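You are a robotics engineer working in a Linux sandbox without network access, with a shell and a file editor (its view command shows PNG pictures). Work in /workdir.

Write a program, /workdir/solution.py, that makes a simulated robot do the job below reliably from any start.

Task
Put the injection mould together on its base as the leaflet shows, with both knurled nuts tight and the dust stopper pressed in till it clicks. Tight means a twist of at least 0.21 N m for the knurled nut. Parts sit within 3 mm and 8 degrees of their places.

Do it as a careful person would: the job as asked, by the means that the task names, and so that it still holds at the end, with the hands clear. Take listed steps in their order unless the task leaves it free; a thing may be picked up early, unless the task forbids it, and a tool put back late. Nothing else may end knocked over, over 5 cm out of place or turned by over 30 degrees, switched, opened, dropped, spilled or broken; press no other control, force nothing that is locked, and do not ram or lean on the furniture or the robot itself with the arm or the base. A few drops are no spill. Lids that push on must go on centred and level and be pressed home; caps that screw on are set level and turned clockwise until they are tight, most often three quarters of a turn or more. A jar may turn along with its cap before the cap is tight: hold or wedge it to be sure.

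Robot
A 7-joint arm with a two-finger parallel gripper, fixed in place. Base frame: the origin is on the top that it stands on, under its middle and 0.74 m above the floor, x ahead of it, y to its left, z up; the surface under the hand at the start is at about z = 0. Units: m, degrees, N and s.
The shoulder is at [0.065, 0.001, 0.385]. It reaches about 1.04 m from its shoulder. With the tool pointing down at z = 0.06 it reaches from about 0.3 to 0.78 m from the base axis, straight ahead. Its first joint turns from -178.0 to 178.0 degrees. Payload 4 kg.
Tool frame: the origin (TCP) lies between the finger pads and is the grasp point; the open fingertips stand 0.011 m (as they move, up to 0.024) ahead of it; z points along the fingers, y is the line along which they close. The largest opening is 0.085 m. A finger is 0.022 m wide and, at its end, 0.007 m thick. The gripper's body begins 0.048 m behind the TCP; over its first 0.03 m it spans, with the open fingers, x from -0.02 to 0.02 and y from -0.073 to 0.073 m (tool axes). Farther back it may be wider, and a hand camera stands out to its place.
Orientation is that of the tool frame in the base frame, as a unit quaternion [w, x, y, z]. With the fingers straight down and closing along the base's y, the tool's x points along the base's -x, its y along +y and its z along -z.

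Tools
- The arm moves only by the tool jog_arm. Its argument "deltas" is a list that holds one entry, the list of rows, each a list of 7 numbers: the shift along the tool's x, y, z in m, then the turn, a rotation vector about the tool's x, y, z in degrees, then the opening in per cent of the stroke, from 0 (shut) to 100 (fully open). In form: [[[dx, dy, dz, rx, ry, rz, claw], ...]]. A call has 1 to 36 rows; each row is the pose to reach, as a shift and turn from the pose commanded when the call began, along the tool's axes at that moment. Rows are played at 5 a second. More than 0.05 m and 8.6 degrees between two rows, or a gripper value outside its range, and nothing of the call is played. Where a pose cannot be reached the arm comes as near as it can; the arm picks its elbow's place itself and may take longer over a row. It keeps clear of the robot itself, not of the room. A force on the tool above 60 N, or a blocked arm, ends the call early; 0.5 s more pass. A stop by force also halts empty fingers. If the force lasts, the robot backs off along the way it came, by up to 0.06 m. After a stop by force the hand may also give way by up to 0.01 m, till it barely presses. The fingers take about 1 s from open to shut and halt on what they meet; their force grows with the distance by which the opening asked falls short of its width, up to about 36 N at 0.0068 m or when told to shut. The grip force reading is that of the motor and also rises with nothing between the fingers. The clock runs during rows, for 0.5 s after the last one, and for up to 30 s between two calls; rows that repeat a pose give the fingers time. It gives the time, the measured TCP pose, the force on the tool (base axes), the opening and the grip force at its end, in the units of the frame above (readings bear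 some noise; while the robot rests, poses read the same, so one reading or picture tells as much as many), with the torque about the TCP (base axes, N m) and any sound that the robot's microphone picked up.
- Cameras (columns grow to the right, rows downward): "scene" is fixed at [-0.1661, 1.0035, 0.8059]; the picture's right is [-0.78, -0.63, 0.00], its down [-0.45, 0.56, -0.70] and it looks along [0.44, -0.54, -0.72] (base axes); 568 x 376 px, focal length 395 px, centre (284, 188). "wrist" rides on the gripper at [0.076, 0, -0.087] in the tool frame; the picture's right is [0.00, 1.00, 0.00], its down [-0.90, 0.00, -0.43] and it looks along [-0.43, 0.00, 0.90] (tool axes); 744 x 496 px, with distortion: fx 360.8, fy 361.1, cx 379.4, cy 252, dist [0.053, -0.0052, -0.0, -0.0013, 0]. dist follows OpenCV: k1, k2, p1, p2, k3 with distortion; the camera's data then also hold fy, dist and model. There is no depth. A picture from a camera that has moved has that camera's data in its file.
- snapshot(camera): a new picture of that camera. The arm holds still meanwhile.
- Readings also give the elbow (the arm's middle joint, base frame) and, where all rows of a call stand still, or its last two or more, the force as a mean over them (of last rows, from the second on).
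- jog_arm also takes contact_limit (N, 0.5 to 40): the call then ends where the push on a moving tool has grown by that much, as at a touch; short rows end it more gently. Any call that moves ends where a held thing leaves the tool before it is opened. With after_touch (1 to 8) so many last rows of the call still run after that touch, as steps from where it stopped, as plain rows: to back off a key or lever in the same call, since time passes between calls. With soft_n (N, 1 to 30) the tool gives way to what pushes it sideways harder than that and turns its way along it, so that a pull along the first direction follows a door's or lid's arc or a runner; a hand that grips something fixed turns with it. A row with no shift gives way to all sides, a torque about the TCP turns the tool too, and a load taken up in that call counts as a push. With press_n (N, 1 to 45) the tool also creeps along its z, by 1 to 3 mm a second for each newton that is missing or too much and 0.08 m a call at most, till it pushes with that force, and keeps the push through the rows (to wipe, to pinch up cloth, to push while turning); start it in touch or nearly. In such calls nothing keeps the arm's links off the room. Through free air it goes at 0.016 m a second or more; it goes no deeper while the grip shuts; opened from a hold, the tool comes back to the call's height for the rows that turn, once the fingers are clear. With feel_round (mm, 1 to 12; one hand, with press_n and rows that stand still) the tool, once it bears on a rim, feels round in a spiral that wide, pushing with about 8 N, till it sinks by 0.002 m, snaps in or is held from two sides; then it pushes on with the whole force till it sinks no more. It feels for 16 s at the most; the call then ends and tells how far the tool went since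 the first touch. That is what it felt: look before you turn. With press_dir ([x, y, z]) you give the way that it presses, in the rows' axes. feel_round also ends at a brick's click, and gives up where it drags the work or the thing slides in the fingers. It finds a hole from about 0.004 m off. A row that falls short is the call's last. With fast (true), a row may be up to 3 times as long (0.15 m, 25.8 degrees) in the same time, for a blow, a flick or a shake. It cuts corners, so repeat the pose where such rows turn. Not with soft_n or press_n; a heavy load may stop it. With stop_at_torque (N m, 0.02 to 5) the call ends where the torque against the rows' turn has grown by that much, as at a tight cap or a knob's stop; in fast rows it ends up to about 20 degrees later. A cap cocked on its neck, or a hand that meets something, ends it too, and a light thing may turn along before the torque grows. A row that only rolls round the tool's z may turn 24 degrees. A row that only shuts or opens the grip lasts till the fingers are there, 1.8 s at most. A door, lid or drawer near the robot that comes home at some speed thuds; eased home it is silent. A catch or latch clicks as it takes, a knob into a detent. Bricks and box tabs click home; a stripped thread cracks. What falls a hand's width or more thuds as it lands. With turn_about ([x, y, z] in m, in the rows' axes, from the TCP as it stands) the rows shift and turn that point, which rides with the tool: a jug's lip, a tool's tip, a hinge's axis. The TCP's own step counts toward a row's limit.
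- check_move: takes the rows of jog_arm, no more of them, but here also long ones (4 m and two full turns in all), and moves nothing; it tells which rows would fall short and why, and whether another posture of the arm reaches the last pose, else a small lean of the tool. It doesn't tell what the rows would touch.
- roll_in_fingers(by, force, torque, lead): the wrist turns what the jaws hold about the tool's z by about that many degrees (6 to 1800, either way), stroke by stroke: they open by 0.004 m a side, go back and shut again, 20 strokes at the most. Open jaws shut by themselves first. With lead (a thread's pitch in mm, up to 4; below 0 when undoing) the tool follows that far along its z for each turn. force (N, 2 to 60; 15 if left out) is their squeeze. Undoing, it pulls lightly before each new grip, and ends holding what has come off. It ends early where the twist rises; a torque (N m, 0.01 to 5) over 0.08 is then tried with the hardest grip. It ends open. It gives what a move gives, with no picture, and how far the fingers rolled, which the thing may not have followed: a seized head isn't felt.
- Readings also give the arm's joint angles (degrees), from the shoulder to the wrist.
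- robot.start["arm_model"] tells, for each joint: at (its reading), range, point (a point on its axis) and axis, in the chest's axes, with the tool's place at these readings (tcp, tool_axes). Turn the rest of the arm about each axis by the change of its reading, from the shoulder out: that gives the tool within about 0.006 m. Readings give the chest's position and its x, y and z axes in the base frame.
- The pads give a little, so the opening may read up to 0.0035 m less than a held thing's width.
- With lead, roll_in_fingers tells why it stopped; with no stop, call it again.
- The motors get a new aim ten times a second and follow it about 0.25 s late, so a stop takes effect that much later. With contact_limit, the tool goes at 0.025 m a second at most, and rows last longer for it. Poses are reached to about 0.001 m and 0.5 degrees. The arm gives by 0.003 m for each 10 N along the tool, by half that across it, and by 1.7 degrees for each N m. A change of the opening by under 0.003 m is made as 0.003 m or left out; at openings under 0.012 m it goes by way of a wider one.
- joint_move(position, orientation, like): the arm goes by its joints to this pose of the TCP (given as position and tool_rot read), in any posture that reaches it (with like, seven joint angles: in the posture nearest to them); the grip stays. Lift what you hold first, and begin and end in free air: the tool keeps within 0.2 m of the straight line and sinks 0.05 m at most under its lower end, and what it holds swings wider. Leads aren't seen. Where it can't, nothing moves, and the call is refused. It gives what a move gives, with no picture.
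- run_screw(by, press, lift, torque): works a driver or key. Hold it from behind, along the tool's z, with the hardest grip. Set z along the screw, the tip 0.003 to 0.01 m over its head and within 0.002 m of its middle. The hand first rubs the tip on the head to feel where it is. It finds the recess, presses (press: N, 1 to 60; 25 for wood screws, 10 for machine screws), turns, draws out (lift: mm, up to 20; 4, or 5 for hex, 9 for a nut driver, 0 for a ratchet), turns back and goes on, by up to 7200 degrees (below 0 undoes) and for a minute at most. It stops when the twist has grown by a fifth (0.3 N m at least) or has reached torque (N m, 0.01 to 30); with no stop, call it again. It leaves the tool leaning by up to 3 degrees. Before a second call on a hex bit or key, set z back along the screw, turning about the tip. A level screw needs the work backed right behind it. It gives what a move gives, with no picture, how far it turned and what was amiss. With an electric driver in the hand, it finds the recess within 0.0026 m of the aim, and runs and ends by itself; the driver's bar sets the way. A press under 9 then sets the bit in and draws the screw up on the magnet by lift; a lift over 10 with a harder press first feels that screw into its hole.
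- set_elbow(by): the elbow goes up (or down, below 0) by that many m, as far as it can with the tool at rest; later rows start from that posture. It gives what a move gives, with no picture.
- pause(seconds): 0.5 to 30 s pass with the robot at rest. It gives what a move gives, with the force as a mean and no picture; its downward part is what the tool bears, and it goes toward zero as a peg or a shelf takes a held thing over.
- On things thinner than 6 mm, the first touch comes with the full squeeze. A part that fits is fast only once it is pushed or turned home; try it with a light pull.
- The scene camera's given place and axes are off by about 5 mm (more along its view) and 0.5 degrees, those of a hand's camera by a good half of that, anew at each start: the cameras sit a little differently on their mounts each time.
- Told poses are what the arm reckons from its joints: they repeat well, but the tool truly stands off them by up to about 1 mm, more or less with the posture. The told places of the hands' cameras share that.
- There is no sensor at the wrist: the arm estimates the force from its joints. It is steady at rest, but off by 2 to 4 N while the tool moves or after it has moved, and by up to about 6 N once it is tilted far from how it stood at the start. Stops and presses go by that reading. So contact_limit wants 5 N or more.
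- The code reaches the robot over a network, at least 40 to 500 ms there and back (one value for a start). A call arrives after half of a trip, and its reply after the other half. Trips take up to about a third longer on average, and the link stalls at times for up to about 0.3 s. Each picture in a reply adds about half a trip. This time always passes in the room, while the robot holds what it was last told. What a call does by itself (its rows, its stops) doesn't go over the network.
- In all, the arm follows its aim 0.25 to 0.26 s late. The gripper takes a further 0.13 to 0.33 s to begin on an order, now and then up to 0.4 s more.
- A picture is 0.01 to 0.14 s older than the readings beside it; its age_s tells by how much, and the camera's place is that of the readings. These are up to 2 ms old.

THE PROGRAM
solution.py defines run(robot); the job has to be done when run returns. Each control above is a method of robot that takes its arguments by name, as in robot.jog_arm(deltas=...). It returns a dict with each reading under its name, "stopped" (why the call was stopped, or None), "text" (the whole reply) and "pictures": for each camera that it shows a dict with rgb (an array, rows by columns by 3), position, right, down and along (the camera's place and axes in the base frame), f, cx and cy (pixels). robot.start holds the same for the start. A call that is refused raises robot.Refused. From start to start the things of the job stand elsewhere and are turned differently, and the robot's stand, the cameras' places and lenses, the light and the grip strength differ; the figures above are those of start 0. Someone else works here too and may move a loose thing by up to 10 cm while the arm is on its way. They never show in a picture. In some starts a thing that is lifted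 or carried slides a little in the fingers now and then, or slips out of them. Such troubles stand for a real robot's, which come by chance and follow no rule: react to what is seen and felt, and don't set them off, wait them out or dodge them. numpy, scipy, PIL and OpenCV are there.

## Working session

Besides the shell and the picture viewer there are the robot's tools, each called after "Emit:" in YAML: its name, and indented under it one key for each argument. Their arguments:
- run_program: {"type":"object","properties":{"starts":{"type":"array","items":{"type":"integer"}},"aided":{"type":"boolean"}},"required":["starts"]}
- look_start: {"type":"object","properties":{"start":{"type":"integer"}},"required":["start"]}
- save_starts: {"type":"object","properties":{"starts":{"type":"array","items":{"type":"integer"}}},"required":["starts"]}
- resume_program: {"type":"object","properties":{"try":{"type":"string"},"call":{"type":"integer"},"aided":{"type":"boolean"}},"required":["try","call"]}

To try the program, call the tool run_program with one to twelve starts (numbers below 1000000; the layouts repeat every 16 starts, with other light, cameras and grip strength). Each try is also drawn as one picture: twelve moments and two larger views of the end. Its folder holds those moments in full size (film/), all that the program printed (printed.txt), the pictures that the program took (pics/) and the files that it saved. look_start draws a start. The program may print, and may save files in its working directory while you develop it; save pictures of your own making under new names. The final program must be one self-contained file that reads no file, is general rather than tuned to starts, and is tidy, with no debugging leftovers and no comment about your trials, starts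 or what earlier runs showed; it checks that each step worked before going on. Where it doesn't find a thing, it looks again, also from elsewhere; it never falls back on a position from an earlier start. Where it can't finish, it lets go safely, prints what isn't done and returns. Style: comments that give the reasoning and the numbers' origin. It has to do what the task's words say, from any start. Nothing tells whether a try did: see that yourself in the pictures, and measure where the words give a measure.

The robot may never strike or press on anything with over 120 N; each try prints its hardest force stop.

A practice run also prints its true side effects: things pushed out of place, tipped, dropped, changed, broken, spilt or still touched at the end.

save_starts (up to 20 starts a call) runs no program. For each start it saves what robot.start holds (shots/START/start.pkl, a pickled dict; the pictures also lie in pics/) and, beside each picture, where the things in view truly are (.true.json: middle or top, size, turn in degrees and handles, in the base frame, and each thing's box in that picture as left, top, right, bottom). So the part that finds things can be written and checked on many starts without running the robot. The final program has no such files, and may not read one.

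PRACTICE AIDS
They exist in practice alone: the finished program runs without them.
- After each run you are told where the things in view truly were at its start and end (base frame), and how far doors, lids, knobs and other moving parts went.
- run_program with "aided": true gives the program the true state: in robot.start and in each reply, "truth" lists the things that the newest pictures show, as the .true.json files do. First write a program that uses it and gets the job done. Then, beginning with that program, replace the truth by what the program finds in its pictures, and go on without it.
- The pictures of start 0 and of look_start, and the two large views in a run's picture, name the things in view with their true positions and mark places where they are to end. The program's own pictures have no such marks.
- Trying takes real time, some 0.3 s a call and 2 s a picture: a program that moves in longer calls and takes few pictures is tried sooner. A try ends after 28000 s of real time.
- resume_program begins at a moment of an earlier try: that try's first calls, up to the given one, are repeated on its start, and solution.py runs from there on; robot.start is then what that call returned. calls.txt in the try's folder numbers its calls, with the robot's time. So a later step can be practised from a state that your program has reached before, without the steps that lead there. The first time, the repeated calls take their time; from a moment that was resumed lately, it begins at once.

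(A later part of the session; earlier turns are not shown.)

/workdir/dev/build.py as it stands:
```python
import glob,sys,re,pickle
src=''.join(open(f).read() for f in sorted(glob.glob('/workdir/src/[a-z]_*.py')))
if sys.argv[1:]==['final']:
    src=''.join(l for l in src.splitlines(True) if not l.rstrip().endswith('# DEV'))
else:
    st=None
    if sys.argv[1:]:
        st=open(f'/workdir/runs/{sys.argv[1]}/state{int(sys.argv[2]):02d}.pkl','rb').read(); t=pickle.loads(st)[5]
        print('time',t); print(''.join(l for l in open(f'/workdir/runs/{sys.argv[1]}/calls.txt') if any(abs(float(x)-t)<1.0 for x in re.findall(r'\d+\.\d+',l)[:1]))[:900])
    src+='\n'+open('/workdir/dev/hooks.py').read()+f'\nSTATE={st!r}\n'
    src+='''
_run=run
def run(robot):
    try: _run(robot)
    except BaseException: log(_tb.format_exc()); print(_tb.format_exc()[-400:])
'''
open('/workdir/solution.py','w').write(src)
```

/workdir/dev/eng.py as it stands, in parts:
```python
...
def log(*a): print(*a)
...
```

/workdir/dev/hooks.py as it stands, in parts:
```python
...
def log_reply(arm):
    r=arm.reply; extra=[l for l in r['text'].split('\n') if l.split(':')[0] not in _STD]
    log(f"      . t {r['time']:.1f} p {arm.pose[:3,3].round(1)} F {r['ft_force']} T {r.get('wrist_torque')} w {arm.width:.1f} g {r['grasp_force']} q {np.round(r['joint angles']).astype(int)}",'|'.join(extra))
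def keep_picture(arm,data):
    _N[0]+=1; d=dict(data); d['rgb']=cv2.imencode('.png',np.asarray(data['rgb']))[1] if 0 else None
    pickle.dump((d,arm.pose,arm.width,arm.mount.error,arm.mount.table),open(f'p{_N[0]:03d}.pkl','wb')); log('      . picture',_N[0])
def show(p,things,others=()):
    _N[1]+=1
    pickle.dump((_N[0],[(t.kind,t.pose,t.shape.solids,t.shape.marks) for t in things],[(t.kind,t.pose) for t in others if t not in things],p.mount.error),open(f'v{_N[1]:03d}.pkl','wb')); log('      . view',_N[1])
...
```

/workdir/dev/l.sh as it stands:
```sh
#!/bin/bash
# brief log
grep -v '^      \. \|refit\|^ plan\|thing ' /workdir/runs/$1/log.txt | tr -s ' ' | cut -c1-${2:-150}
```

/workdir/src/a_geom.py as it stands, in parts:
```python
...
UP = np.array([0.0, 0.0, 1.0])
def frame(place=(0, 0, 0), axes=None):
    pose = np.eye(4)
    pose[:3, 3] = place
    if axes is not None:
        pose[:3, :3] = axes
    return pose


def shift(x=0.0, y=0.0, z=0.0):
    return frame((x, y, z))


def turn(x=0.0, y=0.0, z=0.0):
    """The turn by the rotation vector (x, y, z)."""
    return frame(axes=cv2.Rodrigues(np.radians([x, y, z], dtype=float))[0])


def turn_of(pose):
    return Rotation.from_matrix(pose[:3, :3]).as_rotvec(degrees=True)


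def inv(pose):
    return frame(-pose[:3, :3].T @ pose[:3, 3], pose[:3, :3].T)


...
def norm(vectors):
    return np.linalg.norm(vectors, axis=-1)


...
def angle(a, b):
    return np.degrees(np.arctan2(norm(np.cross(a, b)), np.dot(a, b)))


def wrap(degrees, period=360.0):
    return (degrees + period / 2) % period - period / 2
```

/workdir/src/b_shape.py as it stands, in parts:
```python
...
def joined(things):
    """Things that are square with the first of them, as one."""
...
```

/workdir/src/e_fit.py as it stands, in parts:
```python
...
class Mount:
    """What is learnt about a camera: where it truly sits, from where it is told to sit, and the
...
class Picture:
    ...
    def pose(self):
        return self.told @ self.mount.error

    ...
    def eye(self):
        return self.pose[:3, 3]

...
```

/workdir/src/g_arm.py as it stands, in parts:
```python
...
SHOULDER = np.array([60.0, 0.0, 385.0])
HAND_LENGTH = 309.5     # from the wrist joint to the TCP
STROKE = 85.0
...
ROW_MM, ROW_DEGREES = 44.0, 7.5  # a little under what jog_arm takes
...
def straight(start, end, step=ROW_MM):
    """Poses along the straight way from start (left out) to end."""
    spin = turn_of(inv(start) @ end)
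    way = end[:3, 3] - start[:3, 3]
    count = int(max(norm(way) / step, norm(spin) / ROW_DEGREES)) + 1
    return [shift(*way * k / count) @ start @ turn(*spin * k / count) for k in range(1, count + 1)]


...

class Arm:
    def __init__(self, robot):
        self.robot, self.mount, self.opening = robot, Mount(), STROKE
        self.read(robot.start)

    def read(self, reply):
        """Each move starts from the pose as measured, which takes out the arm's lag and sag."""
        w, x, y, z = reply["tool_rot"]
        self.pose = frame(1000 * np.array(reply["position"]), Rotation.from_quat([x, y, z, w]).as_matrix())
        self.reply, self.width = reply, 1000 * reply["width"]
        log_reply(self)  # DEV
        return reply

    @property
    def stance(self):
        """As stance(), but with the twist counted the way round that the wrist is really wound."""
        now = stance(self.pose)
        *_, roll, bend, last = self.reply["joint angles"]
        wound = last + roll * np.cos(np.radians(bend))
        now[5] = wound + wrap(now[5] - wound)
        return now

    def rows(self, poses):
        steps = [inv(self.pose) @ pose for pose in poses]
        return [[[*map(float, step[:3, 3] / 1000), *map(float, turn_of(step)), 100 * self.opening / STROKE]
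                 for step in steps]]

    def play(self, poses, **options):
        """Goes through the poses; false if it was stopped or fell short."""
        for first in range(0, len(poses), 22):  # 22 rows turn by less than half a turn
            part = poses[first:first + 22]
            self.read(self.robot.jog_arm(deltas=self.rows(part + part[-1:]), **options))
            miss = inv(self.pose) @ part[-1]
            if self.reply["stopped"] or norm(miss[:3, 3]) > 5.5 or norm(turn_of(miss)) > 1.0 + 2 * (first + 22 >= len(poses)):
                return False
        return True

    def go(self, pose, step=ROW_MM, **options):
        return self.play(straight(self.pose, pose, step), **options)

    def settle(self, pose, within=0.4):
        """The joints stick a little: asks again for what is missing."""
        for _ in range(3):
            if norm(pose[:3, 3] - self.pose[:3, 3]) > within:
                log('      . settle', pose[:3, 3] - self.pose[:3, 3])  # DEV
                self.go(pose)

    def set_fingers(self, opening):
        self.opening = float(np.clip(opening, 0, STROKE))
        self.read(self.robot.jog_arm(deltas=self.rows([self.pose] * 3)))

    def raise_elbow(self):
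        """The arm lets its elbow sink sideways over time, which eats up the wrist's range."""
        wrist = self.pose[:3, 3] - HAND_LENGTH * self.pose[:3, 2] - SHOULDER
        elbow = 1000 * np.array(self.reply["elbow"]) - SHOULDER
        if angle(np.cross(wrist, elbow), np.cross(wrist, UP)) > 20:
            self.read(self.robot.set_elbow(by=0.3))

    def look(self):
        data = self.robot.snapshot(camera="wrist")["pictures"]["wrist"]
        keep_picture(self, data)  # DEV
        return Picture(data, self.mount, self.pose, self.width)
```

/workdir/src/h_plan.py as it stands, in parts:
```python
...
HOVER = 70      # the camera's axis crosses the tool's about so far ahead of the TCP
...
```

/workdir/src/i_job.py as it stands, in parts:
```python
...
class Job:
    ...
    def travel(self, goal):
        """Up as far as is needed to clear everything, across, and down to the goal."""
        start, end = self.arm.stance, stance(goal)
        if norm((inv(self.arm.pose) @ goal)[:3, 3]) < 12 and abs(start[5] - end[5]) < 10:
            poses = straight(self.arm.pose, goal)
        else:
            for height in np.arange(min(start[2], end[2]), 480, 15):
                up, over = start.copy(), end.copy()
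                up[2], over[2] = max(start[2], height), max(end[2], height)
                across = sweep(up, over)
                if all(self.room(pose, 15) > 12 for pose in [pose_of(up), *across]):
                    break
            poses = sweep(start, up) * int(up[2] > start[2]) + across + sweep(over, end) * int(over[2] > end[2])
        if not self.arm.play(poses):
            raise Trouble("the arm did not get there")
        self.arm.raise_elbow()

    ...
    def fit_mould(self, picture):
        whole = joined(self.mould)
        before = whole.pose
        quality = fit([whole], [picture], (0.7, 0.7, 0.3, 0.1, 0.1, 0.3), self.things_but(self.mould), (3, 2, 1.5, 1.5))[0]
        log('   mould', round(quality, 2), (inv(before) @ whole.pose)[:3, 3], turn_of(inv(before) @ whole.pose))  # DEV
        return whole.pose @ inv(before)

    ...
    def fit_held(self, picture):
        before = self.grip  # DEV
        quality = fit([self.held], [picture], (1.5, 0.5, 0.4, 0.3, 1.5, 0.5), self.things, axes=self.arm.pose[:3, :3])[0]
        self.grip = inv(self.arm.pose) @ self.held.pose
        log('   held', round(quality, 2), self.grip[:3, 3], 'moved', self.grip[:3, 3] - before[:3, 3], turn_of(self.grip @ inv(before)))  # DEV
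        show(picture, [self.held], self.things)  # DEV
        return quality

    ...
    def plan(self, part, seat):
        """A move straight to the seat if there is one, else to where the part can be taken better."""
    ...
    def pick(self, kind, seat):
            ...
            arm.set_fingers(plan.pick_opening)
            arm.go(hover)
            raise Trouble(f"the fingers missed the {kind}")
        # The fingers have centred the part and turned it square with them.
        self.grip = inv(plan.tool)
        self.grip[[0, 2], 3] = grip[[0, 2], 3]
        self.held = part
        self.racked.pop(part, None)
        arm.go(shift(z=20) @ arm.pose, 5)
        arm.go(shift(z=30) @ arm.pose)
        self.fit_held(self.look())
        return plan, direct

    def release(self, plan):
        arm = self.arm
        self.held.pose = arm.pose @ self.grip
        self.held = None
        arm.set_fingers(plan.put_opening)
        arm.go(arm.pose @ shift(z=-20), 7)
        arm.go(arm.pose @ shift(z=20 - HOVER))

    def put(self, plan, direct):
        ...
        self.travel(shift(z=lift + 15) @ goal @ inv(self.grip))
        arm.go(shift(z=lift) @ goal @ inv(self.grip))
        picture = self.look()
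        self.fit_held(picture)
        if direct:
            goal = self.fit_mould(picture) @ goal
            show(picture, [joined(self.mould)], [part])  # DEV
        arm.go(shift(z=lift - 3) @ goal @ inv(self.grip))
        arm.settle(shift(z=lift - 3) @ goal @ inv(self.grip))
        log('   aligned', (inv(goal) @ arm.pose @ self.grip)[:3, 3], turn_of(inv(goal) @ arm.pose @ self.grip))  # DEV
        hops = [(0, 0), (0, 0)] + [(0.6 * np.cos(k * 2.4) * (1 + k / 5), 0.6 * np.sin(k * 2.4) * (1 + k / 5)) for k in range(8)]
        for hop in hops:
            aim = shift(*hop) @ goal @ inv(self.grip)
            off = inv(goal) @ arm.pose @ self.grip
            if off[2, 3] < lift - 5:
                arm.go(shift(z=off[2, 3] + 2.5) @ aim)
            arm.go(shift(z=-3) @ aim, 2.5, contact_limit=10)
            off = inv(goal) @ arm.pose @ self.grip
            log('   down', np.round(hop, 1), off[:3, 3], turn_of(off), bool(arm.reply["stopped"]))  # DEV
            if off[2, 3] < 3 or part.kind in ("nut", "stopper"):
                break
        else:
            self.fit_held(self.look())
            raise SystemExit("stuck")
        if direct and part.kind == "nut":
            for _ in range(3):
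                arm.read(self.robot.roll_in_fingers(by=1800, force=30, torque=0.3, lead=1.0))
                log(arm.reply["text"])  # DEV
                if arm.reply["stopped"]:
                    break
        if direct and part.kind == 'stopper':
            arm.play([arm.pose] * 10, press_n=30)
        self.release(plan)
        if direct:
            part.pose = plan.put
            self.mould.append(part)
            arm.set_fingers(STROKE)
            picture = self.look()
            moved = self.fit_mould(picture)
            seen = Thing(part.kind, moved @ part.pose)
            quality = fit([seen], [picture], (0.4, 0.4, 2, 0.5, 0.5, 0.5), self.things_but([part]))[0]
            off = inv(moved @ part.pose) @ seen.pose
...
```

```bash
cd /workdir && python - <<'EOF'
import re
s=open('src/g_arm.py').read()
i=s.index('class Arm:')
s=s[:i]+'''class Arm:
    """Rows count from the pose last commanded, the aim, which no reply tells. The joints move in
    small steps, so the measured pose lies round the aim at random; a Kalman filter tracks it."""
    SCATTER = np.diag(np.square([0.35, 0.35, 0.5, 0.2, 0.2, 0.2]))  # mm and degrees, as measured

    def __init__(self, robot):
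        self.robot, self.mount, self.opening = robot, Mount(), STROKE
        self.restart(robot.start)

    def read(self, reply):
        w, x, y, z = reply["tool_rot"]
        self.pose = frame(1000 * np.array(reply["position"]), Rotation.from_quat([x, y, z, w]).as_matrix())
        self.reply, self.width = reply, 1000 * reply["width"]
        log_reply(self)  # DEV

    def restart(self, reply):
        """After a call that chose its own end, only the measured pose tells where the aim is."""
        self.read(reply)
        self.aim, self.doubt = self.pose, 9 * self.SCATTER

    def track(self, aim, free):
        """Carries the doubt over to a new aim; in free air, the measured pose corrects it."""
        back = inv(aim) @ self.aim
        carry = np.kron(np.eye(2), back[:3, :3])
        carry[:3, 3:] = np.radians(np.cross(back[:3, 3], back[:3, :3].T).T)
        self.aim, self.doubt = aim, carry @ self.doubt @ carry.T + self.SCATTER / 100
        if free:
            miss = inv(aim) @ self.pose
            gain = self.doubt @ np.linalg.inv(self.doubt + self.SCATTER)
            change = gain @ np.r_[miss[:3, 3], turn_of(miss)]
            self.aim, self.doubt = aim @ shift(*change[:3]) @ turn(*change[3:]), self.doubt - gain @ self.doubt
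            log('      . miss', miss[:3, 3], turn_of(miss), 'change', change)  # DEV

    @property
    def stance(self):
        """As stance(), but with the twist counted the way round that the wrist is really wound."""
        now = stance(self.aim)
        *_, roll, bend, last = self.reply["joint angles"]
        wound = last + roll * np.cos(np.radians(bend))
        now[5] = wound + wrap(now[5] - wound)
        return now

    def rows(self, poses):
        steps = [inv(self.aim) @ pose for pose in poses]
        return [[[*map(float, step[:3, 3] / 1000), *map(float, turn_of(step)), 100 * self.opening / STROKE]
                 for step in steps]]

    def play(self, poses, **options):
        """Goes through the poses; false if it was stopped or fell short."""
        for first in range(0, len(poses), 22):  # 22 rows turn by less than half a turn
            part = poses[first:first + 22]
            self.read(self.robot.jog_arm(deltas=self.rows(part + part[-1:]), **options))
            miss = inv(self.pose) @ part[-1]
            if self.reply["stopped"] or norm(miss[:3, 3]) > 6 or norm(turn_of(miss)) > 2:
                self.restart(self.reply)
                return False
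            self.track(part[-1], free=not options)
        return True

    def go(self, pose, step=ROW_MM, **options):
        return self.play(straight(self.aim, pose, step), **options)

    def press(self, force, rows=10, **options):
        """Presses straight down, however the tool leans."""
        down = (self.aim[:3, :3].T @ -UP).tolist()
        self.restart(self.robot.jog_arm(deltas=self.rows([self.aim] * rows), press_n=force, press_dir=down, **options))

    def set_fingers(self, opening):
        self.opening = float(np.clip(opening, 0, STROKE))
        self.read(self.robot.jog_arm(deltas=self.rows([self.aim] * 3)))

    def raise_elbow(self):
        """The arm lets its elbow sink sideways over time, which eats up the wrist's range."""
        wrist = self.pose[:3, 3] - HAND_LENGTH * self.pose[:3, 2] - SHOULDER
        elbow = 1000 * np.array(self.reply["elbow"]) - SHOULDER
        if angle(np.cross(wrist, elbow), np.cross(wrist, UP)) > 20:
            self.restart(self.robot.set_elbow(by=0.3))

    def look(self):
        data = self.robot.snapshot(camera="wrist")["pictures"]["wrist"]
        keep_picture(self, data)  # DEV
        return Picture(data, self.mount, self.pose, self.width)
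'''
open('src/g_arm.py','w').write(s)
s=open('src/i_job.py').read()
s=s.replace("poses = straight(self.arm.pose, goal)","poses = straight(self.arm.aim, goal)")
s=s.replace("arm.go(shift(z=20) @ arm.pose, 5)\n        arm.go(shift(z=30) @ arm.pose)","arm.go(shift(z=20) @ arm.aim, 5)\n        arm.go(shift(z=30) @ arm.aim)")
s=s.replace("arm.go(arm.pose @ shift(z=-20), 7)\n        arm.go(arm.pose @ shift(z=20 - HOVER))","arm.go(arm.aim @ shift(z=-20), 7)\n        arm.go(arm.aim @ shift(z=20 - HOVER))")
a=s.index("        arm.settle(shift(z=lift - 3)"); b=s.index("        self.release(plan)\n        if direct:")
s=s[:a]+'''        log('   aligned', (inv(goal) @ arm.pose @ self.grip)[:3, 3], turn_of(inv(goal) @ arm.pose @ self.grip))  # DEV
        arm.go(shift(z=-3) @ goal @ inv(self.grip), 2.5, contact_limit=10)
        off = inv(goal) @ arm.pose @ self.grip
        log('   down', off[:3, 3], turn_of(off), bool(arm.reply["stopped"]))  # DEV
        if off[2, 3] > 3 and part.kind not in ("nut", "stopper"):
            arm.press(12, feel_round=3)
            off = inv(goal) @ arm.pose @ self.grip
            log('   felt', off[:3, 3], turn_of(off), arm.reply["stopped"])  # DEV
            if off[2, 3] > 3:
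                self.fit_held(self.look())
                raise SystemExit("stuck")
        if direct and part.kind == "nut":
            self.fit_held(self.look())
            for _ in range(3):
                arm.restart(self.robot.roll_in_fingers(by=1800, force=30, torque=0.3, lead=1.0))
                log(arm.reply["text"])  # DEV
                off = inv(goal) @ arm.pose @ self.grip
                log('   rolled', off[:3, 3], turn_of(off), arm.reply["stopped"])  # DEV
                if arm.reply["stopped"]:
                    break
        if direct and part.kind == 'stopper':
            arm.press(30)
            off = inv(goal) @ arm.pose @ self.grip
            log('   pressed', off[:3, 3], turn_of(off), arm.reply["stopped"])  # DEV
'''+s[b:]
open('src/i_job.py','w').write(s)
EOF
python - <<'EOF'
exec(open('/workdir/dev/eng.py').read())
# check the adjoint
A=shift(100,20,30)@turn(10,20,30); B=shift(300,-50,80)@turn(-20,5,70); e=np.array([.3,-.2,.1,.2,-.1,.3])
E=shift(*e[:3])@turn(*e[3:]); D=inv(A)@B; E2=inv(D)@E@D
back=inv(B)@A; c=np.kron(np.eye(2),back[:3,:3]); c[:3,3:]=np.radians(np.cross(back[:3,3],back[:3,:3].T).T)
print(c@e, E2[:3,3],turn_of(E2))
EOF
python dev/build.py 010_start7 12
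```

```text
[ 0.66 -0.36 -0.35  0.06 -0.34  0.15] [ 0.66 -0.36 -0.34] [ 0.06 -0.34  0.15]
time 502.9
289 502.9 s jog_arm
290 503.2 s snapshot
```

Emit:
resume_program:
  try: "010_start7"
  call: 289

```text
start 7: the program ran to its end; ended at 1048 s after 186 calls; force stops 0; side effects: none; picture: runs/013_start7/film.png
truly, at the start (base frame, m): ejector plate middle [0.238, 0.339, 0.006], turned -66.0 degrees; retainer plate middle [0.428, 0.367, 0.005], turned -86.0 degrees; core plate middle [0.392, 0.026, 0.01], turned 155.0 degrees; cavity plate middle [0.238, 0.176, 0.009], turned -27.0 degrees; ejector pin middle [0.591, 0.306, 0.048], turned -3.0 degrees; ejector pin middle [0.631, 0.304, 0.048], turned -3.0 degrees; ejector pin middle [0.671, 0.302, 0.048], turned -3.0 degrees; ejector pin middle [0.711, 0.3, 0.048], turned -3.0 degrees; spacer block middle [0.136, 0.313, 0.026], turned 47.0 degrees; return spring middle [0.573, 0.412, 0.015], turned 112.0 degrees; core insert middle [0.883, 0.326, 0.01], turned -25.0 degrees; spacer block middle [0.021, 0.261, 0.026], turned 126.0 degrees; return spring middle [0.446, 0.265, 0.015], turned 142.0 degrees; core insert middle [0.529, 0.035, 0.01], turned 109.0 degrees; sprue bush middle [0.637, 0.413, 0.017], turned 67.0 degrees; locating ring middle [0.932, 0.139, 0.006], turned -8.0 degrees
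truly, at the end (base frame, m): ejector plate middle [0.476, 0.185, 0.026], turned 180.0 degrees; retainer plate middle [0.476, 0.185, 0.037], turned 180.0 degrees; core plate middle [0.476, 0.185, 0.082], turned 180.0 degrees; cavity plate middle [0.476, 0.185, 0.101], turned 0.0 degrees; ejector pin middle [0.496, 0.174, 0.064], turned -11.0 degrees; ejector pin middle [0.496, 0.196, 0.064], turned 56.0 degrees; spacer block middle [0.406, 0.185, 0.046], turned 0.0 degrees; return spring middle [0.521, 0.185, 0.057], turned 67.0 degrees; spacer block middle [0.546, 0.185, 0.046], turned -1.0 degrees; sprue bush middle [0.476, 0.185, 0.109], turned 67.0 degrees; locating ring middle [0.477, 0.185, 0.116], turned -23.0 degrees; knurled nut middle [0.406, 0.185, 0.118], turned 18.0 degrees; knurled nut middle [0.706, 0.226, 0.008], turned 80.0 degrees; dust stopper middle [0.423, 0.323, 0.01], turned -64.0 degrees; pin block middle [0.701, 0.301, 0.012], turned -3.0 degrees; leaflet middle [0.476, 0.569, 0.133], turned 0.0 degrees
^^^^^
  File "solution.py", line 1212, in run
    job.run()
    ~~~~~~~^^
  File "solution.py", line 1205, in run
    plan, direct = self.pick(kind, self.mould[0].pose @ shift(*place))
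                   ~~~~~~~~~^^^^^^^^^^^^^^^^^^^^^^^^^^^^^^^^^^^^^^^^^^
  File "solution.py", line 1129, in pick
    raise Trouble(f"the fingers missed the {kind}")
<run_path>.Trouble: the fingers missed the stopper
```

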